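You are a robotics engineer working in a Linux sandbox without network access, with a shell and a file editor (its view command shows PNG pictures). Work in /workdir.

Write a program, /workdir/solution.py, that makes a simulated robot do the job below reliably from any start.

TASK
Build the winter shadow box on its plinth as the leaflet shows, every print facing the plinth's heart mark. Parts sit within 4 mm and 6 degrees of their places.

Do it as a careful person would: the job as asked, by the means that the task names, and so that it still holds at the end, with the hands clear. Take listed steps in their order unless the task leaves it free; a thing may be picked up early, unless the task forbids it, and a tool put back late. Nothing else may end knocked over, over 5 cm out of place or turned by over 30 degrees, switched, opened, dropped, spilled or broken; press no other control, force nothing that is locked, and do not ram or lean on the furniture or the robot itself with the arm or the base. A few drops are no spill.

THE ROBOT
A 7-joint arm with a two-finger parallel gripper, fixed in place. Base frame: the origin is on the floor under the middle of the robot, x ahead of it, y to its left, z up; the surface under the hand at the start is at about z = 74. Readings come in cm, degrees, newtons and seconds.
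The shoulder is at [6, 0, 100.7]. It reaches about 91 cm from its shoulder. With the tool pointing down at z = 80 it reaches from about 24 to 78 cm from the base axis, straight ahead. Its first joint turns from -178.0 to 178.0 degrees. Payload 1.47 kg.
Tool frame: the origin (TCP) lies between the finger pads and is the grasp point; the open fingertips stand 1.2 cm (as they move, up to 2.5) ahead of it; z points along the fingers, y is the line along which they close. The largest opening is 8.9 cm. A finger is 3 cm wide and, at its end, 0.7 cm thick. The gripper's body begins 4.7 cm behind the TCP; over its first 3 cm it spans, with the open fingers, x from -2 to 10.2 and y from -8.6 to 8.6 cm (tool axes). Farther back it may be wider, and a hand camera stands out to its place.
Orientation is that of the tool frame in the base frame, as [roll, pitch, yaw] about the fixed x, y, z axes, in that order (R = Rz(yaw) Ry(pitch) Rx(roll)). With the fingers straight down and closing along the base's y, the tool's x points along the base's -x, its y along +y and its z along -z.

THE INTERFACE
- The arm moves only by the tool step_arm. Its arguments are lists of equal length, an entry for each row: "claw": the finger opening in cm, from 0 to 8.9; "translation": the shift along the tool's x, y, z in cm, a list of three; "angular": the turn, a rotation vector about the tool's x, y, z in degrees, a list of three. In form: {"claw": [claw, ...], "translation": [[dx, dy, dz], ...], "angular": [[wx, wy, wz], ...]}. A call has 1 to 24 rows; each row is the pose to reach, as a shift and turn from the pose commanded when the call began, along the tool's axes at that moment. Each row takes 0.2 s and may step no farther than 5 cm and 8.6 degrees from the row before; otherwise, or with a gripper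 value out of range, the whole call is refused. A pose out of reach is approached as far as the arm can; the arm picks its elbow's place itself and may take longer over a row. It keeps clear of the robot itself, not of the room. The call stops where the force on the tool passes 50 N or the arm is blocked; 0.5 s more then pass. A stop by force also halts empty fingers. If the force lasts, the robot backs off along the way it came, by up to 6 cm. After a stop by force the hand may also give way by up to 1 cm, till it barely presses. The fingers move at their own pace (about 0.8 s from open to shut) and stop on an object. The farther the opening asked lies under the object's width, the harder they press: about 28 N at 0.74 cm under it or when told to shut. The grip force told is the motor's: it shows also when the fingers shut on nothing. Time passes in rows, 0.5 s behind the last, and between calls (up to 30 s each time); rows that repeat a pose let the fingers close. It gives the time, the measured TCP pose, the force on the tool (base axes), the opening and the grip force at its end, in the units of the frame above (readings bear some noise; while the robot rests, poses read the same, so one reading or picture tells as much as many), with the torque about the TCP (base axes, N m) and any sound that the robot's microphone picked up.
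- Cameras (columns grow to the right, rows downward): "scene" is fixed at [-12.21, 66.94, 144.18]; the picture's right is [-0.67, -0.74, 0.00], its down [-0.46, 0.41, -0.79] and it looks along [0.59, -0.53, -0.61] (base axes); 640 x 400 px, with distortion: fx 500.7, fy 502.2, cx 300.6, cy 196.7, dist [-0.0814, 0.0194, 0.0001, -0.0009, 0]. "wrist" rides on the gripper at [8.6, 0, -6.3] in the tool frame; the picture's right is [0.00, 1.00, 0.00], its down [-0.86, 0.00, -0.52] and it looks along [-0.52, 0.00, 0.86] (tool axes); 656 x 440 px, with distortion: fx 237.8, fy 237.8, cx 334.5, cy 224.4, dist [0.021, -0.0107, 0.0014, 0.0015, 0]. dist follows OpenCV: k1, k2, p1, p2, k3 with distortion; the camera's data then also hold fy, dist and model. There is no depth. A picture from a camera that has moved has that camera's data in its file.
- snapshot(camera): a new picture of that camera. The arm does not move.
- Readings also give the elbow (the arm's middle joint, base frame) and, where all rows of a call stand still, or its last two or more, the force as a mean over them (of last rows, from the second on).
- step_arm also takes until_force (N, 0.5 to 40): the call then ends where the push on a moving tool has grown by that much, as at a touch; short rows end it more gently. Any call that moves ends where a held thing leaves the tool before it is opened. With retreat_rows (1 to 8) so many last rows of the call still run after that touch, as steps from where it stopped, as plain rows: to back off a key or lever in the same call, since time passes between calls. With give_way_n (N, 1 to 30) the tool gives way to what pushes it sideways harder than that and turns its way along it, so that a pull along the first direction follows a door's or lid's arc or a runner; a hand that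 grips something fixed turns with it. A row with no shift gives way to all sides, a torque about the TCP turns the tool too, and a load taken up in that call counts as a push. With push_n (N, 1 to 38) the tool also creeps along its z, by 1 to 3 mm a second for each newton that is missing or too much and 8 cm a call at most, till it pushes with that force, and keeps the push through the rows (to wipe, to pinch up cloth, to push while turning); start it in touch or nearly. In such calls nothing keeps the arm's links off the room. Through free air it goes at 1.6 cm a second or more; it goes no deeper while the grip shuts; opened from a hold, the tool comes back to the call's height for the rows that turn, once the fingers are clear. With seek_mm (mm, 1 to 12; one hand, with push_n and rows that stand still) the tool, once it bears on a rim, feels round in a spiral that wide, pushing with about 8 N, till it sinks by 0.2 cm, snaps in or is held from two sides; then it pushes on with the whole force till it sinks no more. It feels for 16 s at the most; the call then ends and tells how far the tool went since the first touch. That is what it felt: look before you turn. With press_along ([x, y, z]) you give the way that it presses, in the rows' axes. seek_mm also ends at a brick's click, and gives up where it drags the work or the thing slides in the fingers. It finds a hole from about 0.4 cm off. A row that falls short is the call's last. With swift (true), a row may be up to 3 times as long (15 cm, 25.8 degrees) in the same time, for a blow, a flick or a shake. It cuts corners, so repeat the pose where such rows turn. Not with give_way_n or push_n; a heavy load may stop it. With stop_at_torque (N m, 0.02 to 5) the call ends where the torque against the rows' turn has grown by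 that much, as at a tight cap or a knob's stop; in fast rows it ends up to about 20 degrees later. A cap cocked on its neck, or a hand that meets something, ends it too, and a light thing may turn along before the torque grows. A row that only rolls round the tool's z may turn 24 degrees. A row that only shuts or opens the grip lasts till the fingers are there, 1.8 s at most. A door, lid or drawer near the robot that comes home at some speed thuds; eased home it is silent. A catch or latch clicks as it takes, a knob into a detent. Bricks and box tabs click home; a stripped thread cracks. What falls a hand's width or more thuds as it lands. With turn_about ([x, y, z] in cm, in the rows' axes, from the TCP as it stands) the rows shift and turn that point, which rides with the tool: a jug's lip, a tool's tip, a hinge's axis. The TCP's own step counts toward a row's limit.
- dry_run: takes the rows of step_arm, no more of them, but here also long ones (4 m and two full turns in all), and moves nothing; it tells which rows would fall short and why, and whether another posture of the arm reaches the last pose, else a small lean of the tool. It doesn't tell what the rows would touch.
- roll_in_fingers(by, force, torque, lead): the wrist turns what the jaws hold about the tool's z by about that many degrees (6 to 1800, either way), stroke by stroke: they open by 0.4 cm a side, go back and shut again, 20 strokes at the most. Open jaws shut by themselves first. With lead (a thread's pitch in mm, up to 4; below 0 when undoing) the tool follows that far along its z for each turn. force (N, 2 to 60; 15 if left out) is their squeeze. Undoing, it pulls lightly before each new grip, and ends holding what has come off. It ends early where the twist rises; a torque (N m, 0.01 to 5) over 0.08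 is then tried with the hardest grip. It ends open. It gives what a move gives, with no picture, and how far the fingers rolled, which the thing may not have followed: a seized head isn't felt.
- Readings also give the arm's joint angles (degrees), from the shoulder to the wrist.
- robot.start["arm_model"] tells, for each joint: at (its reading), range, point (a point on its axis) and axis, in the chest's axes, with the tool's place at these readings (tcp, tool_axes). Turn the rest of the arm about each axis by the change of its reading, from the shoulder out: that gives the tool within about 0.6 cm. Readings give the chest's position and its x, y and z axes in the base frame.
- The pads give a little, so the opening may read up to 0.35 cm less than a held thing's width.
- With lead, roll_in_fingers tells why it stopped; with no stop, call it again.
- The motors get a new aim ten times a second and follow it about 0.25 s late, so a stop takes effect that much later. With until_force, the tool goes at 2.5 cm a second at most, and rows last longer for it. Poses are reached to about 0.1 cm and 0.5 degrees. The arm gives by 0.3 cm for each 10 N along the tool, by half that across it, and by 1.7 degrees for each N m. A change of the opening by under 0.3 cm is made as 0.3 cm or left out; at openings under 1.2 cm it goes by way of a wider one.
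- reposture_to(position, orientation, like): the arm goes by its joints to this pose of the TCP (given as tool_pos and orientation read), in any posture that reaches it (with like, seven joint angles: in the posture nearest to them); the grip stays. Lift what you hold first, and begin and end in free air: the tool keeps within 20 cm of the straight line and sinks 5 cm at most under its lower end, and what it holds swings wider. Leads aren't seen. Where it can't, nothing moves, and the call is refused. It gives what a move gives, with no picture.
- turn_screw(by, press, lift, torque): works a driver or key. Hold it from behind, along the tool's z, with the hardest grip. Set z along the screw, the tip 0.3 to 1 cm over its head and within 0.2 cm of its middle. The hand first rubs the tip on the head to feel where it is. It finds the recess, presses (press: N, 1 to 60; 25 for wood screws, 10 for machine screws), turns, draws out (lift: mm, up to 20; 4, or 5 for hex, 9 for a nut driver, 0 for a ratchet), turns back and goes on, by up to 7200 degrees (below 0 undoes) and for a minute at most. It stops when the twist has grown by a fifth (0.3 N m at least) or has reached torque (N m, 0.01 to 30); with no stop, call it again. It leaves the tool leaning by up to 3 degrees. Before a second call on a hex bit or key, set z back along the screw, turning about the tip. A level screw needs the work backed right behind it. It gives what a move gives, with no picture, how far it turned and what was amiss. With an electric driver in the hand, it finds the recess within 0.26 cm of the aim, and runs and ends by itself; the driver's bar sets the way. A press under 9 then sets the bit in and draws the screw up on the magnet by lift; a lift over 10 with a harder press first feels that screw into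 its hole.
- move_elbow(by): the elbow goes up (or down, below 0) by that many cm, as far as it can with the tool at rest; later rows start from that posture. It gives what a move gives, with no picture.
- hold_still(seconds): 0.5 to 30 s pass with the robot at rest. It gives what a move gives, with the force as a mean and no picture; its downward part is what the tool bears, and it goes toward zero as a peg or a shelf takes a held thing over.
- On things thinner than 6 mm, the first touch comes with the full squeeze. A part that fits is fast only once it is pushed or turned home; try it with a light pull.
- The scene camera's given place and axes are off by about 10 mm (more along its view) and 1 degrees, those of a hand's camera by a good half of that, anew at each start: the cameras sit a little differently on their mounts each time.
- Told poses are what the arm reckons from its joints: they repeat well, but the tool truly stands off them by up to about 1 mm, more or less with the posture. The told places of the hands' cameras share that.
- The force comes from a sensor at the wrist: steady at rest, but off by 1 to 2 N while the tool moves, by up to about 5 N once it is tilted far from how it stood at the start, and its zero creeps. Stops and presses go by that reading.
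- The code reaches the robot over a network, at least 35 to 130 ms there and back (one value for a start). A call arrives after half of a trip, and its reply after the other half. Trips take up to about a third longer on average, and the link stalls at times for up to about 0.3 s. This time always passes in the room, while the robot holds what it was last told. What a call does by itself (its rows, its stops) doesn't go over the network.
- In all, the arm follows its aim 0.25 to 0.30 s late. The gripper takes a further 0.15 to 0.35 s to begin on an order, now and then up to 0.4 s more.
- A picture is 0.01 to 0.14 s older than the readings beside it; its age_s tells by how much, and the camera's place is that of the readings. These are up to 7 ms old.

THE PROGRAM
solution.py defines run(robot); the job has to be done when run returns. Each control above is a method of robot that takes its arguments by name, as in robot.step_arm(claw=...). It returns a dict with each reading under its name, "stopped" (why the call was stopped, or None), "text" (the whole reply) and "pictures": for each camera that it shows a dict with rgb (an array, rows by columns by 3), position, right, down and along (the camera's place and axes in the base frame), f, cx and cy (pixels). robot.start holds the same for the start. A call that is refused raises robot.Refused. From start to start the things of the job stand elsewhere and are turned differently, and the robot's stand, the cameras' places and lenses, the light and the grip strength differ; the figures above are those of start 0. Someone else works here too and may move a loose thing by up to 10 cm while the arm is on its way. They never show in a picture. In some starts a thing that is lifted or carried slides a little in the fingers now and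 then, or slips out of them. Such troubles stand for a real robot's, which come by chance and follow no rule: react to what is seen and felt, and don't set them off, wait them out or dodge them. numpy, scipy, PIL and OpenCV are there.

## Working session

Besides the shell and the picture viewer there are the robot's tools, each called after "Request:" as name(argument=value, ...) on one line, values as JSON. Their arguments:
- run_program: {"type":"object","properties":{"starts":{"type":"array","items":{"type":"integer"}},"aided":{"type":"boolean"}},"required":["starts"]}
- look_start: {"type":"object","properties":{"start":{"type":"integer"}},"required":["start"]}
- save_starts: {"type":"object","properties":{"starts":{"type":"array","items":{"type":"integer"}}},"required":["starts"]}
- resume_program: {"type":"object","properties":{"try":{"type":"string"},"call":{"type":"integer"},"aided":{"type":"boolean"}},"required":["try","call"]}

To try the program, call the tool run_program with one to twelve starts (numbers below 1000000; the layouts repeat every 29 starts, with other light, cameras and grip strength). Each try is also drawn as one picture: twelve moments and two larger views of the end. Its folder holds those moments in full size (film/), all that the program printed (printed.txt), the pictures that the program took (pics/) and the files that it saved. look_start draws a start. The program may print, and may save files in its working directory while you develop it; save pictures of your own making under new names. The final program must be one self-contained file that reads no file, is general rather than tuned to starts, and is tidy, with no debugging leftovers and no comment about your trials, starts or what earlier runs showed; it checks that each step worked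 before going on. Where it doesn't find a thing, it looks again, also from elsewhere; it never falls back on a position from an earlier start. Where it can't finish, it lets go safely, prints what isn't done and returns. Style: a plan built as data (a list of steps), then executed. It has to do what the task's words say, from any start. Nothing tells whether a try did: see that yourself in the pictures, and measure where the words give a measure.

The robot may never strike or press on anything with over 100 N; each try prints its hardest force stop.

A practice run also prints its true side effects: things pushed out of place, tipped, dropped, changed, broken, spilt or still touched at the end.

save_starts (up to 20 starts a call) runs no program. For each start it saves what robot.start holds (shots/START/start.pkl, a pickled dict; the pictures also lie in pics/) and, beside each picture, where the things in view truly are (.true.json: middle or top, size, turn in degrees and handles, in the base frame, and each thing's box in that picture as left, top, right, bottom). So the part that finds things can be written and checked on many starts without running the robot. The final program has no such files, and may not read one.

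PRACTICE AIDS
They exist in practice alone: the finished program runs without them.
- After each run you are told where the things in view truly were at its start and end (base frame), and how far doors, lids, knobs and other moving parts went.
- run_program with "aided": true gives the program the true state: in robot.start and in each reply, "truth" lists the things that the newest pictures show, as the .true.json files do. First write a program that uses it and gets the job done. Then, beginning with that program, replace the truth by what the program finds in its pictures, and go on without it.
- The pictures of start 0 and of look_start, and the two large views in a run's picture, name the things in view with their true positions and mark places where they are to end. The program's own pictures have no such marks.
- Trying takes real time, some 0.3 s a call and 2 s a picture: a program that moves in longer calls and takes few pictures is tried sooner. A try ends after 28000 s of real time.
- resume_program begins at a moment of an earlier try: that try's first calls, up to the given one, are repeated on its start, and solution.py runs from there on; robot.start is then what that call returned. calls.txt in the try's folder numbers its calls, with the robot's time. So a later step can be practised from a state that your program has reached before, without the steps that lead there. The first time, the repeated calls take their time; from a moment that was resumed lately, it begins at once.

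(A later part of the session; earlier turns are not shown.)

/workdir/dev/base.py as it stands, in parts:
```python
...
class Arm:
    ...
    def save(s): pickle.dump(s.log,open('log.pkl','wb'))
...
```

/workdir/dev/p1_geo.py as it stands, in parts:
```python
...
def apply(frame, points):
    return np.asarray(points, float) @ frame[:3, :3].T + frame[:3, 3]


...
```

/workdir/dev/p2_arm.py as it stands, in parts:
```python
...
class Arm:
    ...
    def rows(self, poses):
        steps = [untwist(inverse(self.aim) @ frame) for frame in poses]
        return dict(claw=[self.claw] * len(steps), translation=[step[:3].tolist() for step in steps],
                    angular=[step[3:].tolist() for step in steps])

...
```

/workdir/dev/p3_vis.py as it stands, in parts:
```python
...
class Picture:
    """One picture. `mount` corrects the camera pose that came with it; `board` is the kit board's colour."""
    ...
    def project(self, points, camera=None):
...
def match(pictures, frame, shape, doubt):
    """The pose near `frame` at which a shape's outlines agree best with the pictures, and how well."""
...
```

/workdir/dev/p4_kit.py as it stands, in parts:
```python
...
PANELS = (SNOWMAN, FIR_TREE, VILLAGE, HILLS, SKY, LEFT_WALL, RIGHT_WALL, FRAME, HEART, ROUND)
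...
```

```bash
cd /workdir && grep -h EXP runs/023_*/out.txt | sed 's/  */ /g' | cut -d' ' -f3- | cut -c1-140
```

```text
snowman at [-2.84 5.32 5. ] -> [-2.75 6.05 2.7 ] tilt 0 yaw -97.0 from 30
fir tree at [-2.87 14.89 5. ] -> [-0.42 15.94 -0.2 ] tilt 90 yaw -86.0 from 51
village at [-0.7 10.5 5. ] -> [-0.73 11.14 3.2 ] tilt 3 yaw -89.0 from 73
snowy hills at [ 1.3 16.5 5. ] -> [ 5.29 17.82 0.01] tilt 92 yaw -87.0 from 95
night sky at [15.5 16.5 5. ] -> [15.59 18.59 4.11] tilt 10 yaw -90.0 from 116
left wall at [10.5 -7.55 5. ] -> [ 10.18 -15.19 0.2 ] tilt 90 yaw 180.0 from 138
right wall at [ 15.5 -12.38 5. ] -> [ 15.59 -12.01 4.1 ] tilt 26 yaw -90.0 from 159
window frame at [-6.4 13.5 5. ] -> [-2.13 13.25 0.4 ] tilt 90 yaw -101.0 from 183
heart topper at [-8.5 23.5 15. ] -> [-11.49 24.18 -1.4 ] tilt 128 yaw -91.0 from 204
round topper at [-8.5 14.09 15. ] -> [-11.72 16.18 -1.4 ] tilt 125 yaw -101.0 from 225
snowman at [-2.77 0.96 5. ] -> [-2.71 1.88 2.78] tilt 0 yaw -96.0 from 30
fir tree at [-2.96 20.63 5. ] -> [-2.99 22.08 2.58] tilt 0 yaw -90.0 from 51
village at [-0.7 12. 5. ] -> [-0.65 13.19 3.08] tilt 0 yaw -90.0 from 73
snowy hills at [1.3 5.57 5. ] -> [1.36 8.8 3.58] tilt 17 yaw -90.0 from 95
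night sky at [15.5 1.39 5. ] -> [11.29 2.64 0.88] tilt 75 yaw -81.0 from 116
left wall at [10.5 -7.55 5. ] -> [13.74 -8.75 -0.42] tilt 75 yaw -140.0 from 138
right wall at [15.5 7.55 5. ] -> [15.67 6.56 -0.02] tilt 70 yaw -52.0 from 160
window frame at [-6.4 0. 5. ] -> [-14.21 1.43 -2.22] tilt 103 yaw -93.0 from 184
heart topper at [-8.5 22.05 15. ] -> [-8.7 23.46 0.88] tilt 3 yaw -90.0 from 205
round topper at [-8.5 9.86 15. ] -> [-8.45 11.26 0.58] tilt 0 yaw -90.0 from 226
snowman at [-2.7 -3.4 5. ] -> [-2.9 -2.4 2.8] tilt 0 yaw -91.0 from 30
fir tree at [-2.81 10.58 5. ] -> [-2.67 11.8 1. ] tilt 0 yaw -90.0 from 51
village at [-0.7 12. 5. ] -> [-0.57 12.69 3.1 ] tilt 0 yaw -90.0 from 73
snowy hills at [ 1.3 16.71 5. ] -> [ 1.34 17.69 3.3 ] tilt 0 yaw -90.0 from 95
night sky at [10.51 0. 5. ] -> [10.71 -0.23 3.3 ] tilt 0 yaw -90.0 from 117
left wall at [ 3.94 -7.55 5. ] -> [ 4.09 -7.62 5.3 ] tilt 0 yaw -180.0 from 139
right wall at [15.5 -6.69 5. ] -> [19.09 -8.44 1.5 ] tilt 62 yaw -100.0 from 160
window frame at [-6.4 4.5 5. ] -> [-12.78 5.41 -1.9 ] tilt 103 yaw -90.0 from 184
heart topper at [-8.5 22.05 15. ] -> [-8.45 23.41 0.9 ] tilt 2 yaw -90.0 from 205
round topper at [-8.5 5.64 15. ] -> [-12.38 5.71 -1.8 ] tilt 111 yaw -87.0 from 227
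snowman at [-2.84 5.32 5. ] -> [-2.87 6.88 2.8 ] tilt 0 yaw -94.0 from 30
fir tree at [-2.79 9.14 5. ] -> [-2.97 10.08 1. ] tilt 0 yaw -90.0 from 51
village at [-0.7 6. 5. ] -> [-0.87 8.78 3.4 ] tilt 16 yaw -90.0 from 73
snowy hills at [1.3 5.57 5. ] -> [1.23 8.88 3.6 ] tilt 16 yaw -90.0 from 95
night sky at [14.33 0. 5. ] -> [14.62 -0.02 3.3 ] tilt 0 yaw -90.0 from 117
left wall at [ 2.62 -7.55 5. ] -> [ 4.42 -13.52 -0.4 ] tilt 86 yaw -179.0 from 139
right wall at [14.09 7.55 5. ] -> [15.43 1.98 -1. ] tilt 90 yaw 179.0 from 162
window frame at [-6.4 16.5 5. ] -> [-1.27 17.88 0.4 ] tilt 90 yaw -94.0 from 186
heart topper at [-8.5 19.15 15. ] -> [-8.37 23.58 1.1 ] tilt 69 yaw -92.0 from 207
round topper at [-8.5 9.86 15. ] -> [-8.57 9.98 0.6 ] tilt 0 yaw -90.0 from 228
```

```bash
cd /workdir && ls runs/021_start81/pics | wc -l; grep -E "took" runs/021_start81/out.txt | cut -c1-30 | tr '\n' ' '; python3 - <<'E'
import glob,re
from PIL import Image
d='runs/021_start81'
calls=[l.split() for l in open(d+'/calls.txt') if l[0].isdigit()]
snaps=[int(c[0]) for c in calls if c[-1]=='snapshot']
pics=sorted(glob.glob(d+'/pics/*wrist.png'));print(len(snaps),len(pics),pics[:3])
took=[(int(l[1:].split(']')[0]),l.split()[2]) for l in open(d+'/out.txt') if 'took' in l]
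off=len(pics)-len(snaps)
sel=[]
for n,name in took:
    if name in('tea','lid'):continue
    k=snaps.index(n)+1;sel.append(pics[k+off])
W=Image.new('RGB',(10*140,440))
for i,p in enumerate(sel): W.paste(Image.open(p).crop((264,0,404,440)),(i*140,0))
W.save('v/a.png')
E
```

```text
182
[29] took snowman 0.32 yaw -90 [51] took fir tree 0.28 yaw -9 [73] took village 0.28 yaw -90 [95] took snowy hills 0.28 yaw [133] took tea light 3.72 yaw  [157] took night sky 0.28 yaw  [180] took left wall 0.28 yaw  [203] took right wall 0.28 yaw [225] took window frame 0.28 y [270] took lid 1.81 yaw -103 p [294] took heart topper 0.28 y [317] took round topper 0.32 y 89 90 ['runs/021_start81/pics/000_wrist.png', 'runs/021_start81/pics/002_wrist.png', 'runs/021_start81/pics/004_wrist.png']
```

View /workdir/v/a.png

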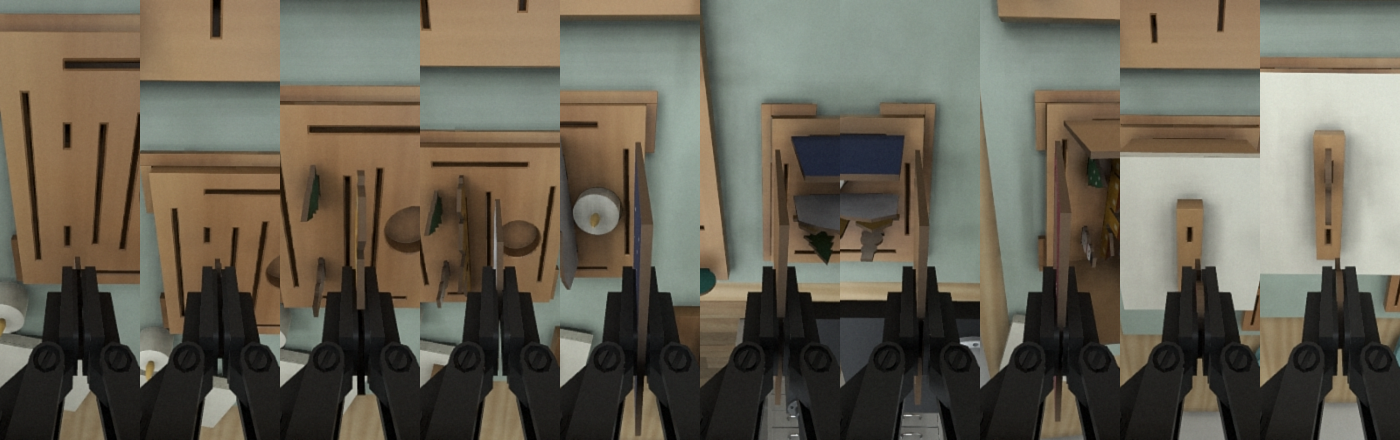

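```bash
cd /workdir
cat > dev/off.py <<'E'
import pickle,re,sys,time
src=''.join(open(f'/workdir/dev/p{k}.py').read() for k in('1_geo','2_arm','3_vis','4_kit','5_job'));exec(src)
np.set_printoptions(precision=2,suppress=True,linewidth=200)
def load(d):
    L=pickle.load(open(d+'/log.pkl','rb'));P={}
    for n,p,t,tool in L['log']:
        p=dict(p,rgb=cv2.imdecode(p['rgb'],1)[...,::-1]);P[n]=(Picture(p,L['mount'],L['board']),t)
    return L['K'],P
def drops(d):
    for l in open(d+'/out.txt'):
        m=re.match(r'\[(\d+)\] EXP (.*) at \[(.*)\] -> \[(.*)\] tilt (\S+) yaw (\S+) from (\d+)',l)
        if m: yield int(m[7]),int(m[1]),[p for p in PANELS if p.name==m[2]][0],np.array(m[3].split(),float),np.array(m[4].split(),float),float(m[5]),float(m[6])
E
python3 - <<'E'
exec(open('/workdir/dev/off.py').read())
d='/workdir/runs/023_start90';K,P=load(d);rows=[]
for a,b,panel,at,c,t,y in drops(d):
    row=[]
    for n in sorted(P):
        if a<n<=b:
            p=P[n][0];u=p.project(apply(K,c)).astype(int);im=cv2.copyMakeBorder(p.rgb.astype(np.uint8),200,200,200,200,0)[np.clip(u[1],0,440)+130:np.clip(u[1],0,440)+270,np.clip(u[0],0,656)+130:np.clip(u[0],0,656)+270];row.append(im)
    rows.append(np.vstack(row[:5]))
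cv2.imwrite('/workdir/v/a.png',np.hstack(rows)[...,::-1])
E
```

```text
(no output)
```

View /workdir/v/a.png

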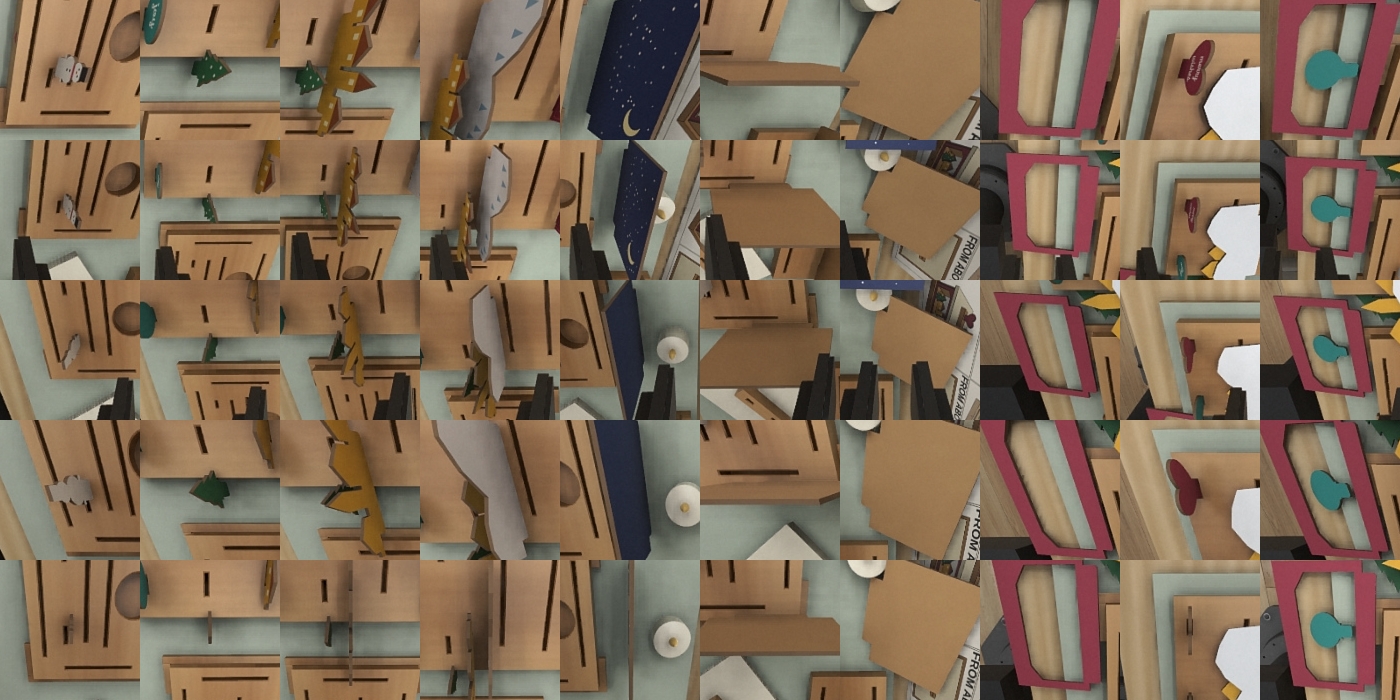

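```bash
cd /workdir && wc -l dev/*.py && cat dev/build.sh
```

```text
   115 dev/b1.py
   134 dev/b2.py
    74 dev/b3.py
    84 dev/ba.py
    42 dev/base.py
     9 dev/data.py
    17 dev/e1.py
    25 dev/e2.py
    36 dev/e3.py
    21 dev/e4.py
    30 dev/e5.py
    78 dev/h.py
    21 dev/mid.py
    10 dev/moved.py
    12 dev/off.py
    17 dev/outl.py
    83 dev/p1_geo.py
   156 dev/p2_arm.py
   205 dev/p3_vis.py
   140 dev/p4_kit.py
   471 dev/p5_job.py
    16 dev/show.py
    19 dev/sum.py
    13 dev/t1.py
    17 dev/t2.py
    13 dev/t3.py
    23 dev/t4.py
    15 dev/t5.py
     8 dev/t6.py
    16 dev/t7.py
    46 dev/t_cal.py
    11 dev/t_col.py
    17 dev/t_lid.py
    24 dev/t_out.py
    13 dev/t_tint.py
     9 dev/t_v.py
    29 dev/x_drop.py
  2069 total
cd /workdir; cat dev/p1_geo.py dev/p2_arm.py dev/p3_vis.py dev/p4_kit.py dev/p5_job.py > solution.py
if [ "$1" = dev ]; then cat dev/h.py $2 >> solution.py; fi
python3 -c "exec(open('solution.py').read())" && wc -l solution.py
```

```bash
cd /workdir && cat dev/p1_geo.py dev/p2_arm.py dev/p3_vis.py
```

```text
import math
from collections import namedtuple
from contextlib import suppress
from dataclasses import dataclass

import cv2
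import numpy as np
from scipy.ndimage import gaussian_filter1d, map_coordinates, maximum_filter
from scipy.optimize import least_squares, minimize
from scipy.spatial.transform import Rotation


# ---------------------------------------------------------------- geometry

def pose(rotation=None, place=(0, 0, 0)):
    result = np.eye(4)
    if rotation is not None:
        result[:3, :3] = rotation
    result[:3, 3] = place
    return result


def shift(x=0.0, y=0.0, z=0.0):
    return pose(None, (x, y, z))


def turn(axis, degrees):
    return pose(Rotation.from_euler(axis, degrees, degrees=True).as_matrix())


def twist(six):
    """Pose from a shift (cm) and a rotation vector (degrees)."""
    return pose(Rotation.from_rotvec(six[3:6], degrees=True).as_matrix(), six[:3])


def untwist(frame):
    return np.r_[frame[:3, 3], Rotation.from_matrix(frame[:3, :3]).as_rotvec(degrees=True)]


def inverse(frame):
    return pose(frame[:3, :3].T, -frame[:3, :3].T @ frame[:3, 3])


def apply(frame, points):
    return np.asarray(points, float) @ frame[:3, :3].T + frame[:3, 3]


def unit(vectors):
    vectors = np.asarray(vectors, float)
    return vectors / (np.linalg.norm(vectors, axis=-1, keepdims=True) + 1e-12)


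def heading(frame):
    """Direction of a frame's x axis on the floor, in degrees."""
    return math.degrees(math.atan2(frame[1, 0], frame[0, 0]))


def grid(xs, ys, z=0.0):
    x, y = np.meshgrid(xs, ys, indexing='ij')
    return np.stack([x, y, np.full_like(x, z)], -1)


def tilt(frame):
    """Angle between a frame's z axis and the vertical, up or down, in degrees."""
    return math.degrees(math.acos(min(1.0, abs(frame[2, 2]))))


def circle(radius, z, count=16):
    angles = np.arange(count) * 2 * np.pi / count
    return np.c_[radius * np.cos(angles), radius * np.sin(angles), np.full(count, z)]


def corners_of(low, high):
    return np.array([(x, y, z) for x in (low[0], high[0]) for y in (low[1], high[1]) for z in (low[2], high[2])], float)


def gaps(points, boxes):
    """Distance of each point from the nearest box; a box is a frame and two opposite corners in it."""
    nearest = np.full(len(points), np.inf)
    for frame, low, high in boxes:
        local = apply(inverse(frame), points)
        nearest = np.minimum(nearest, np.linalg.norm(local - np.clip(local, low, high), axis=1))
    return nearest


# ---------------------------------------------------------------- the arm

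SHOULDER = np.array([6.0, 0.0, 100.7])
FULL_STRETCH = 62.3


class Trouble(Exception):
    """A step did not work."""


def facing(yaw):
    """Tool pose with the fingers straight down; at yaw 0 they close along y and the camera is behind."""
    return turn('z', yaw) @ pose(np.diag([-1.0, 1.0, -1.0]))


def tip_lead(opening):
    """How far the fingertips stand ahead of the TCP."""
    return 2.5 - 1.3 * ((opening - 1.5) / 7.4) ** 2


def hand_points(opening):
    """Points on the outside of the hand, in the tool frame, and the margin that each should keep."""
    lead = tip_lead(opening)
    fingers = [(x, side * (opening / 2 + min(0.7 + 0.6 * back, 4.15)), lead - back)
               for x in (-1.5, 0, 1.5) for side in (-1, 1) for back in np.arange(0, 10)]
    camera = [(x, y, z) for x in np.linspace(-2, 10.2, 9) for y in (-2, 0, 2) for z in (-4.7, -8)]
    body = [circle(5.5, -back) * (0.65 if back < 17 else 1, 1, 1) for back in range(8, 30, 2)]
    points = np.vstack([fingers, camera, *body])
    return points, np.minimum(0.4 + 0.15 * (lead - points[:, 2]), 1.5)


def stretch(tool):
    """Distance from the shoulder to the wrist at a tool pose."""
    way = apply(tool, (0, 0, -24.7)) - SHOULDER
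    along = way @ tool[:3, 2]
    return math.hypot(along, np.linalg.norm(way - along * tool[:3, 2]) - 7.6)


def raised(frame, height):
    return shift(z=height) @ frame


def at_height(frame, z):
    return raised(frame, z - frame[2, 3])


def wrist_yaw(frame):
    """Yaw of a tool pose, unwrapped to the range that the last joint covers at that place."""
    middle = math.degrees(math.atan2(frame[1, 3], frame[0, 3])) - 180
    turned = frame[:3, :3] @ facing(0)[:3, :3]
    yaw = math.degrees(math.atan2(turned[1, 0] - turned[0, 1], turned[0, 0] + turned[1, 1]))
    return middle + (yaw - middle + 180) % 360 - 180


def between(start, end, step, angle=8.0):
    """Poses from one pose to another; the yaw goes the way that the wrist can turn."""
    yaws = wrist_yaw(start), wrist_yaw(end)
    leans = [untwist(turn('z', -yaw) @ frame @ facing(0))[3:] for yaw, frame in zip(yaws, (start, end))]
    way = end[:3, 3] - start[:3, 3]
    swing = abs(yaws[1] - yaws[0]) + np.linalg.norm(leans[1] - leans[0])
    count = max(1, math.ceil(np.linalg.norm(way) / step), math.ceil(swing / angle))
    return [shift(*(start[:3, 3] + t * way)) @ turn('z', yaws[0] + t * (yaws[1] - yaws[0]))
            @ twist(np.r_[0, 0, 0, leans[0] + t * (leans[1] - leans[0])]) @ facing(0)
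            for t in np.arange(1, count + 1) / count]


class Arm:
    """Moves the tool to poses in the base frame and takes pictures with the hand camera."""

    def __init__(self, robot):
        self.robot, self.mount, self.board = robot, np.eye(4), None
        self.note(robot.start)
        self.aim, self.claw = self.tool, min(8.9, self.width)

    def note(self, reply):
        axes = Rotation.from_euler('xyz', reply['orientation'], degrees=True).as_matrix()
        self.reply, self.tool = reply, pose(axes, reply['tool_pos'])
        self.width, self.force = reply['gripper_width'], np.array(reply['contact_force'])

    def rows(self, poses):
        steps = [untwist(inverse(self.aim) @ frame) for frame in poses]
        return dict(claw=[self.claw] * len(steps), translation=[step[:3].tolist() for step in steps],
                    angular=[step[3:].tolist() for step in steps])

    def follow(self, poses, **options):
        """Runs through the poses; returns why the arm stopped, or None."""
        for first in range(0, len(poses), 24):
            batch = poses[first:first + 24]
            self.note(self.robot.step_arm(**self.rows(batch), **options))
            lag = untwist(inverse(batch[-1]) @ self.tool)
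            short = np.linalg.norm(lag[:3]) > 0.6 or np.linalg.norm(lag[3:]) > 2.5
            if self.reply['stopped'] or short or 'push_n' in options:
                self.aim = self.tool
                if self.reply['stopped'] or 'push_n' not in options:
                    return self.reply['stopped'] or 'out of reach'
            else:
                self.aim = batch[-1] @ twist(0.35 * lag)
        return None

    def move(self, *targets, step=4.0, claw=None):
        """Goes through free air."""
        self.claw = self.claw if claw is None else claw
        poses = [self.aim]
        for target in targets:
            poses += between(poses[-1], target, step)
        stopped = self.follow(poses[1:] + poses[-1:])
        if stopped:
            raise Trouble(f'the arm stopped: {stopped}')

    def feel(self, target, force, step=0.3):
        """Goes slowly towards a pose; true if something is touched on the way."""
        return bool(self.follow(between(self.aim, target, step, 2.0) + [target], until_force=force))

    def travel(self, target, level, claw=None):
        """Goes up to the level, across, and down to the target."""
        start = at_height(self.aim, max(level, self.aim[2, 3]))
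        self.move(start, at_height(target, max(level, target[2, 3])), target, claw=claw)

    def reaches(self, target, level):
        """Whether `travel` would get there, and with some play left in the wrist."""
        bearing = math.degrees(math.atan2(target[1, 3], target[0, 3]))
        if stretch(target) > FULL_STRETCH or abs(wrist_yaw(target) - bearing + 180) > 171:
            return False
        way = between(self.aim, at_height(target, level), 15, 30) + [target]
        return 'would fall short' not in self.robot.dry_run(**self.rows(way))

    def touch(self, target, force=3.0, step=0.15):
        """Goes towards a pose until it meets something twice at the same place; true if it does."""
        met = None
        for _ in range(6):
            if not self.feel(target, force, step):
                return False
            if met is not None and np.linalg.norm(self.tool[:3, 3] - met) < 0.12:
                break
            met = self.tool[:3, 3]
        return True

    def straighten(self, target):
        """Goes to a pose in free air by the joints, to arrive with the elbow straight above the arm."""
        bearing = math.degrees(math.atan2(target[1, 3], target[0, 3] - SHOULDER[0]))
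        self.note(self.robot.reposture_to(
            position=target[:3, 3].tolist(), like=[bearing, 0, 0, 110, 0, 70, bearing - 180 - wrist_yaw(target)],
            orientation=Rotation.from_matrix(target[:3, :3]).as_euler('xyz', degrees=True).tolist()))
        self.aim = self.tool if self.reply['stopped'] else target

    def grip(self, claw):
        self.claw = claw
        aim = self.aim
        self.follow([aim] * 2)
        self.aim = self.aim if self.reply['stopped'] else aim
        return self.width

    def look(self):
        return Picture(self.robot.snapshot(camera='wrist')['pictures']['wrist'], self.mount, self.board)

# ---------------------------------------------------------------- pictures and model fitting

class Picture:
    """One picture. `mount` corrects the camera pose that came with it; `board` is the kit board's colour."""

    def __init__(self, data, mount, board=None):
        axes = np.array([data['right'], data['down'], data['along']]).T
        self.told = pose(Rotation.from_matrix(axes).as_matrix(), data['position'])
        self.mount, self.board, self.maps = mount, board, {}
        self.focal = np.array([data['f'], data.get('fy', data['f'])])
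        self.middle = np.array([data['cx'], data['cy']])
        self.dist = np.array(data.get('dist', np.zeros(5)), float)
        self.rgb = np.asarray(data['rgb'], np.float32)
        self.size = np.array(self.rgb.shape[1::-1])

    @property
    def camera(self):
        return self.told @ self.mount

    def project(self, points, camera=None):
        seen = apply(inverse(self.camera if camera is None else camera), points)
        depth = np.maximum(seen[..., 2], 1e-3)
        x, y = np.clip(seen[..., 0] / depth, -1.9, 1.9), np.clip(seen[..., 1] / depth, -1.4, 1.4)
        k1, k2, p1, p2, k3 = self.dist
        r = x * x + y * y
        radial = 1 + r * (k1 + r * (k2 + r * k3))
        bent = np.stack([x * radial + 2 * p1 * x * y + p2 * (r + 2 * x * x),
                         y * radial + p1 * (r + 2 * y * y) + 2 * p2 * x * y], -1)
        return bent * self.focal + self.middle

    def holds(self, pixels, border=2):
        return ((pixels > border) & (pixels < self.size - 1 - border)).all(-1)

    def sample(self, pixels, image=None):
        image = self.rgb if image is None else image
        where = [pixels[..., 1], pixels[..., 0]]
        if image.ndim == 2:
            return map_coordinates(image, where, order=1, mode='nearest')
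        return np.stack([map_coordinates(image[..., c], where, order=1, mode='nearest')
                         for c in range(image.shape[2])], -1)

    def likeness(self, colour):
        """How like the colour each pixel is, from 0 to 1, in any shade and also where it is overexposed."""
        if colour not in self.maps:
            smooth = cv2.GaussianBlur(self.rgb, (0, 0), 0.8) + 4
            shade = (self.board + 4) * np.exp([colour.red, 0, colour.blue])
            gains = smooth / shade
            gain = np.where(smooth[..., 1:2] < 252, gains[..., 1:2], gains.max(-1, keepdims=True))
            miss = np.log(smooth / np.minimum(gain * shade, 259))
            hue = (miss[..., 0] - miss[..., 1]) ** 2 + 0.5 * (miss[..., 2] - miss[..., 1]) ** 2
            light = np.log(gain[..., 0])
            beyond = np.maximum(0, np.maximum(colour.darkest - light, light - colour.lightest))
            self.maps[colour] = np.exp(-0.5 * (hue / colour.spread ** 2 + (beyond / 0.15) ** 2))
        return self.maps[colour]


# A colour is given against the board's, in logarithms: its red and blue over its green, and its green's range.
Colour = namedtuple('Colour', 'red blue spread darkest lightest')
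# A patch of a model: the hull of its points, or the polygon through them if it is flat, in one colour.
Patch = namedtuple('Patch', 'points colour flat weight', defaults=(False, 1.0))


def best_of(found):
    """Of pairs of a pose and a score, that with the highest score."""
    return max(found, key=lambda item: item[1])


def contrast(picture, frame, patch):
    """How much more of its colour lies just within a patch's outline than just beyond; at most 1."""
    points = apply(frame, patch.points)
    corners = picture.project(points)
    if not patch.flat:
        corners = corners[cv2.convexHull(corners.astype(np.float32), returnPoints=False)[:, 0]]
    corners = np.vstack([corners, corners[:1]])
    run = np.r_[0, np.linalg.norm(np.diff(corners, axis=0), axis=1).cumsum()]
    rim = np.stack([np.interp(np.arange(64) * run[-1] / 64, run, column) for column in corners.T], -1)
    outward = unit(np.roll(rim, -1, 0) - np.roll(rim, 1, 0))[:, ::-1] * [1, -1]
    outward *= np.sign((outward * (rim - rim.mean(0))).sum())
    scale = picture.focal[0] / np.linalg.norm(points.mean(0) - picture.camera[:3, 3])
    depths = np.array([0.07, 0.15, 0.3, 0.55]) * min(scale, run[-1] / 7)
    pixels = rim + np.multiply.outer([-depths, depths], outward)
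    within, beyond = picture.sample(pixels, picture.likeness(patch.colour))
    return ((within - beyond) * picture.holds(rim)).mean()


def agreement(pictures, frame, shape):
    total = sum(patch.weight * contrast(picture, frame, patch) for picture in pictures for patch in shape)
    return total / (len(pictures) * sum(abs(patch.weight) for patch in shape))


def match(pictures, frame, shape, doubt):
    """The pose near `frame` at which a shape's outlines agree best with the pictures, and how well."""
    free = np.diag(np.array(doubt, float))[np.flatnonzero(doubt)]
    best = np.zeros(len(free))
    for size in (0.6, 0.15):
        best = minimize(lambda x: 0.004 * x @ x - agreement(pictures, frame @ twist(x @ free), shape), best,
                        method='Nelder-Mead', options=dict(
                            initial_simplex=np.vstack([best, best + size * np.eye(len(free))]),
                            xatol=0.02, fatol=0.002)).x
    frame = frame @ twist(best @ free)
    return frame, agreement(pictures, frame, shape)


def blobs(pictures, frame, colour, inner, outer, xs, ys, cell=0.3):
    """Places on a level where a disc of a colour is ringed by other colours, the clearest first."""
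    ground = apply(frame, grid(np.arange(*xs, cell), np.arange(*ys, cell)))
    total, count = np.zeros((2, *ground.shape[:2]))
    for picture in pictures:
        pixels = picture.project(ground)
        seen = picture.holds(pixels) & (picture.sample(pixels).max(-1) > 0.3 * picture.board.max())
        total += seen * picture.sample(pixels, picture.likeness(colour))
        count += seen
    offsets = np.arange(-round(1.25 * outer / cell), round(1.25 * outer / cell) + 1) * cell
    radius = np.hypot(*np.meshgrid(offsets, offsets))
    disc, ring = radius < inner, (radius > outer) & (radius < 1.25 * outer)
    score = cv2.filter2D(total / np.maximum(count, 1.5), -1, disc / disc.sum() - ring / ring.sum())
    peaks = (score > 0.2) & (score == maximum_filter(score, round(2 * inner / cell)))
    return ground[peaks][np.argsort(-score[peaks])]


# Kinds of mark: a dark groove, a step down or a step up in the direction `outward`, any change of colour.
GROOVE, FALL, RISE, CHANGE = range(4)
WARM, BLUE = (0.6, 0.4, 0.0), (0.0, 0.2, 0.8)


def marks(start, end, outward, kind, channel, spacing=0.7):
    """Marks along a line of a model. Columns: point, tangent, outward, colour channel, kind."""
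    start, end = np.array(start, float), np.array(end, float)
    count = max(1, round(np.linalg.norm(end - start) / spacing))
    points = start + np.outer((np.arange(count) + 0.5) / count, end - start)
    rest = np.r_[unit(end - start), unit(outward), channel, kind]
    return np.hstack([points, np.tile(rest, (count, 1))])


def slot_marks(frame, length):
    """Marks of an empty slot that runs along the frame's y axis."""
    x, y = frame[:3, 0], frame[:3, 1]
    middle, half = frame[:3, 3], length / 2
    rows = [marks(middle - y * (half - 0.25), middle + y * (half - 0.25), x, GROOVE, WARM, 0.6)]
    for side in (-1, 1):
        tip = middle + y * side * half
        rows += [marks(tip - x * 0.05, tip + x * 0.05, y * side, RISE, WARM)] * 2
    return np.vstack(rows)


def measure(picture, frame, model, reach):
    """Finds marks within `reach` pixels of where they should be: their rows, pixels and normals."""
    points = apply(frame, model[:, :3])
    pixels = picture.project(points)
    along = unit(picture.project(points + 0.05 * model[:, 3:6] @ frame[:3, :3].T) - pixels)
    outward = picture.project(points + 0.05 * model[:, 6:9] @ frame[:3, :3].T) - pixels
    normal = along[:, ::-1] * [1, -1]
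    normal *= np.where((normal * outward).sum(1) < 0, -1, 1)[:, None]
    scale = picture.focal[0] / np.linalg.norm(points - picture.camera[:3, 3], axis=1).mean()
    offsets = np.arange(-reach - 9, reach + 9.01, 0.5)
    lines = pixels[:, None] + offsets[:, None] * normal[:, None]
    colours = np.mean([picture.sample(lines + side * along[:, None]) for side in (-1, 0, 1)], 0)
    grey = (colours * model[:, None, 9:12]).sum(-1)
    level = np.percentile(grey, 80, axis=1)[:, None] + 8
    width = max(2.4, 0.36 * scale)
    slope = gaussian_filter1d(grey, 2, axis=1, order=1) * 5 / level
    groove = gaussian_filter1d(grey, width, axis=1, order=2) * width ** 2 * 2 / level
    change = np.linalg.norm(gaussian_filter1d(colours, 2, axis=1, order=1), axis=-1) * 5 / level
    kind = model[:, 12].astype(int)
    response = np.choose(kind[:, None], [groove, -slope, slope, change])
    best = np.where(abs(offsets) <= reach, response, -9).argmax(1)
    rows = np.arange(len(model))
    before, peak, after = (response[rows, best + k] for k in (-1, 0, 1))
    found = (peak >= before) & (peak >= after) & (peak > np.array([0.15, 0.035, 0.06, 0.05])[kind])
    found &= picture.holds(pixels, 6) & (level[:, 0] > 0.35 * np.median(picture.rgb @ np.array(WARM, np.float32)))
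    offset = offsets[best] + 0.25 * (before - after) / np.minimum(before - 2 * peak + after, -1e-9)
    return model[found], (pixels + offset[:, None] * normal)[found], normal[found]


def fit(pictures, frame, model, doubt, reaches=(4, 2.5, 1.5), mount_doubt=None):
    """Adjusts the pose of a model so that its marks fall on what the pictures show.

    `doubt` says how far each of the six coordinates may be off. With `mount_doubt` the camera's mount
    is adjusted too. Returns the pose and the share of marks that agree with it.
    """
    doubts = np.r_[doubt, [] if mount_doubt is None else mount_doubt]
    start, mount, change = frame, pictures[0].mount, np.zeros(len(doubts))

    def misses(change):
        frame = start @ twist(change)
        rows = []
        for picture, (seen, pixels, normals) in zip(pictures, findings):
            camera = picture.camera if mount_doubt is None else picture.told @ mount @ twist(change[6:])
            rows.append(((picture.project(apply(frame, seen[:, :3]), camera) - pixels) * normals).sum(1))
        return np.concatenate(rows)

    def cost(change):
        miss = misses(change) / (0.2 * reach)
        return np.r_[np.sign(miss) * np.sqrt(np.log1p(miss ** 2)), change / doubts]

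    for reach in reaches:
        findings = [measure(picture, frame, model, reach) for picture in pictures]
        change = least_squares(cost, change, x_scale=doubts, max_nfev=25).x
        frame = start @ twist(change)
        if mount_doubt is not None:
            for picture in pictures:
                picture.mount = mount @ twist(change[6:])
    return frame, (abs(misses(change)) < 0.8).sum() / (len(pictures) * len(model))
```

```bash
cd /workdir && cat dev/p4_kit.py
```

```text
# ---------------------------------------------------------------- the kit
# The kit's frame lies in the middle of the plinth's top, with x pointing away from the heart mark.
# A panel's frame lies in the middle of its foot, with z up and its print facing along -x.

PLINTH_HEIGHT = 77.0
BOARD_TOP, TABLE_TOP, RACK_TOP = -2.0, -3.0, -0.4
TAB, THICKNESS = 1.3, 0.3
WHITE = Colour(0.1, -0.015, 0.04, -0.6, 1.0)
SNOW = Colour(0.14, 0.0, 0.06, -0.9, 1.0)
YELLOW = Colour(0.24, -0.44, 0.075, -0.3, 0.25)
OCHRE = Colour(0.45, -0.92, 0.22, -1.6, 0.0)
WOOD = Colour(0.33, -0.27, 0.1, -0.9, 0.1)
BROWN = Colour(0.34, -0.3, 0.1, -1.6, -0.7)
GREEN = Colour(-0.25, -0.3, 0.18, -1.7, -0.4)
TEAL = Colour(-0.55, -0.02, 0.2, -2.0, -0.5)
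NAVY = Colour(0.0, 0.5, 0.2, -2.6, -0.9)
RED = Colour(0.95, 0.22, 0.25, -2.6, -0.8)


def mirrored(half):
    return tuple(half) + tuple((-y, z) for y, z in reversed(half))


@dataclass(frozen=True, eq=False)
class Panel:
    """A flat part that stands in a slot by its tab."""
    name: str
    colour: Colour
    outline: tuple              # (y, z), beginning at a corner of the tab
    station: tuple              # where the rack holds it
    slot: tuple                 # x, y and turn of its slot, in the plinth or in the lid's handle
    grip: tuple                 # y and z of the fingertips on it
    route: tuple                # way points of its foot
    opening: float = 1.6        # of the fingers on their way down
    beside: float = 0.7         # where, across the slot, its tab is set down first
    tipped: float = 0.0         # how far it is tipped back as it goes in
    window: tuple = ()
    on_lid: bool = False

    def face(self, side):
        """What shows of its front (side -1) or back (side 1) when it stands in a slot."""
        return [Patch(np.array([(side * THICKNESS / 2, y, max(z, TAB)) for y, z in corners]), self.colour, True, weight)
                for corners, weight in ((self.outline, 1.0), (self.window, -1.0)) if corners]

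    @property
    def bounds(self):
        ys, zs = zip(*self.outline)
        return (-THICKNESS / 2, min(ys), 0), (THICKNESS / 2, max(ys), max(zs))

    @property
    def slot_frame(self):
        return shift(*self.slot[:2]) @ turn('z', self.slot[2])

    @property
    def slot_length(self):
        return 2 * self.outline[0][0] + 0.15


SNOWMAN = Panel(
    'snowman', SNOW,
    mirrored([(0.8, 0), (0.8, TAB), (1.05, TAB), (1.1, 2.6), (0.6, 3.6), (0.7, 4.3), (0.45, 4.7), (0.45, 5.4)]),
    (-3, 15.5), (-3.4, -3.4, 0), (0, 1.8), ((-3, 15.5, 6), (-2.7, -3.4, 6)))
FIR_TREE = Panel(
    'fir tree', GREEN,
    mirrored([(0.6, 0), (0.6, TAB), (0.8, TAB), (0.8, 1.8), (1.5, 1.8), (0.6, 4.0), (0.05, 5.7)]),
    (-3, 23.5), (-3.4, 3.4, 0), (0, 1.8), ((-3, 23.5, 6), (-2.7, 3.4, 6)))
VILLAGE = Panel(
    'village', OCHRE,
    ((4, 0), (4, TAB), (6, TAB), (5.5, 3.2), (4.3, 4.2), (3, 3.4), (1.5, 4.9), (0, 3.6), (-0.1, 4.8), (-0.8, 6.7),
     (-1.5, 4.8), (-1.5, 2.1), (-2.3, 2.1), (-2.3, 3.1), (-3.8, 4.2), (-5.3, 3.1), (-6, TAB), (-4, TAB), (-4, 0)),
    (2.5, 19.5), (-1.4, 0, 0), (-0.3, 1.9), ((2.5, 19.5, 6), (-0.7, 0, 6)))
HILLS = Panel(
    'snowy hills', SNOW,
    ((4.5, 0), (4.5, TAB), (6, TAB), (6, 5.8), (4.5, 6.7), (3, 7.1), (1.2, 6.2), (-0.5, 4.4), (-2, 5.4),
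     (-4.2, 5.8), (-6, 5.1), (-6, TAB), (-4.5, TAB), (-4.5, 0)),
    (7, 19.5), (0.6, 0, 0), (2.6, 5.05), ((7, 19.5, 6), (1.3, 0, 6)), opening=1.2)
SKY = Panel(
    'night sky', NAVY, mirrored([(5, 0), (5, TAB), (6.5, TAB), (6.5, 10.3)]),
    (15.5, 19.5), (5.6, 0, 0), (0, 6.1), ((15.5, 19.5, 3), (15.5, 6, 4.5), (6.4, 0, 4.5)), opening=1.6, beside=0.8)
WALL_OUTLINE = mirrored([(3.5, 0), (3.5, TAB), (5.75, TAB), (5.75, 10.3)])
LEFT_WALL = Panel(
    'left wall', BROWN, WALL_OUTLINE,
    (10.5, -19.5), (0, 6.75, -90), (0, 7.2), ((10.5, -19.5, 12), (0, 7.55, 12)), opening=2.0, beside=-0.8)
RIGHT_WALL = Panel(
    'right wall', BROWN, WALL_OUTLINE,
    (15.5, -19.5), (0, -6.75, -90), (0, 7.2), ((15.5, -19.5, 12), (0, -7.55, 12)), opening=2.0, beside=0.8)
FRAME = Panel(
    'window frame', RED, mirrored([(5.5, 0), (5.5, TAB), (6.5, TAB), (6.5, 10.3)]),
    (11.3, 19.5), (-5.6, 0, 0), (0, 6.8), ((11.3, 19.5, 3), (-6.8, 19.5, 5), (-6.8, 0, 4.5)),
    opening=2.4, beside=-0.8, tipped=-5.0, window=mirrored([(5.5, 2.6), (5.5, 7.3), (4, 8.3)]))
HEART = Panel(
    'heart topper', RED,
    mirrored([(0.6, 0), (0.6, TAB), (0.75, 2.2), (1.7, 3.1), (2, 3.9), (1.75, 4.6), (1.1, 4.9), (0.05, 4.4)]),
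    (-8.5, 23.5), (0, 2.4, 0), (0, 1.8), ((-8.5, 23.5, 15), (0, 2.4, 15)), beside=0.58, on_lid=True)
ROUND = Panel(
    'round topper', TEAL,
    mirrored([(0.6, 0), (0.6, TAB), (0.85, 1.7), (1.55, 2.3), (1.8, 3.2), (1.55, 4.1), (0.9, 4.75), (0.05, 5)]),
    (-8.5, 15.5), (0, -2.4, 0), (0, 1.8), ((-8.5, 15.5, 15), (-5, -2.4, 15), (0, -2.4, 15)),
    beside=0.58, on_lid=True)
PANELS = (SNOWMAN, FIR_TREE, VILLAGE, HILLS, SKY, LEFT_WALL, RIGHT_WALL, FRAME, HEART, ROUND)
PLINTH_SLOTS = [(panel.slot_frame, panel.slot_length) for panel in PANELS if not panel.on_lid]


@dataclass(frozen=True, eq=False)
class Loose:
    """A white part that may lie anywhere about the board."""
    name: str
    shape: tuple
    bounds: tuple
    blob: tuple                 # radius that is white, radius beyond which it isn't
    attitudes: tuple            # the ways that it may lie
    doubt: tuple
    seat: np.ndarray            # where it belongs


# The tea light's frame lies in the middle of its body, the lid's in the middle of its plate's top.
LIGHT_RADIUS, LIGHT_FOOT, WELL_DEPTH = 1.85, 1.4, 1.35
LIGHT_TOP = Patch(circle(LIGHT_RADIUS, 1.35), WHITE)
FLAME = Patch(np.vstack([circle(0.2, 1.6), circle(0.36, 2.1), circle(0.08, 3.1)]), YELLOW, weight=0.7)
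TEA_LIGHT = Loose(
    'tea light', (Patch(np.vstack([circle(LIGHT_RADIUS, -LIGHT_FOOT), LIGHT_TOP.points]), WHITE), FLAME),
    ((-1.85, -1.85, -LIGHT_FOOT), (1.85, 1.85, 3.1)), (1.5, 2.7),
    (shift(), *(turn('z', way) @ turn('y', lean) for lean in (30, 60, 90) for way in range(0, 360, 20))),
    (0.7, 0.7, 0.7, 20, 20, 0), shift(3.2, 0, LIGHT_FOOT - WELL_DEPTH))
HANDLE_TOP, HANDLE_WIDTH, SKIRT = 1.5, 1.8, 0.9
LID = Loose(
    'lid', (Patch(corners_of((-6.3, -7.45, -1.3), (6.3, 7.45, 0)), WHITE),
            Patch(corners_of((-0.9, -4.5, 0), (0.9, 4.5, HANDLE_TOP)), WOOD, weight=0.7)),
    ((-6.3, -7.45, -1.3), (6.3, 7.45, HANDLE_TOP)), (6.0, 9.5),
    tuple(turn('z', way) for way in range(-90, 90, 10)), (1.5, 1.5, 0.5, 5, 5, 8), shift(z=9.4))
HANDLE_MARKS = np.vstack(
    [slot_marks(topper.slot_frame, topper.slot_length) for topper in (HEART, ROUND)]
    + [marks((side * 0.9, -4.4, 0), (side * 0.9, 4.4, 0), (side, 0, 0), RISE, BLUE) for side in (-1, 1)]
    + [marks((-0.8, -4.5, 0), (0.8, -4.5, 0), (0, -1, 0), RISE, BLUE, 0.3)])

# The table, the board, the plinth in its nest and the two racks, as opposite corners.
FIXTURES = (((-60, -70, -9), (60, 70, TABLE_TOP)), ((-12, -28, -9), (18, 28, BOARD_TOP)), ((-8, -9.2, -9), (8, 9.2, 0)),
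            ((-11, 12.5, -9), (18, 26.5, RACK_TOP)), ((8.5, -24, -9), (17.5, -15, RACK_TOP)))
```

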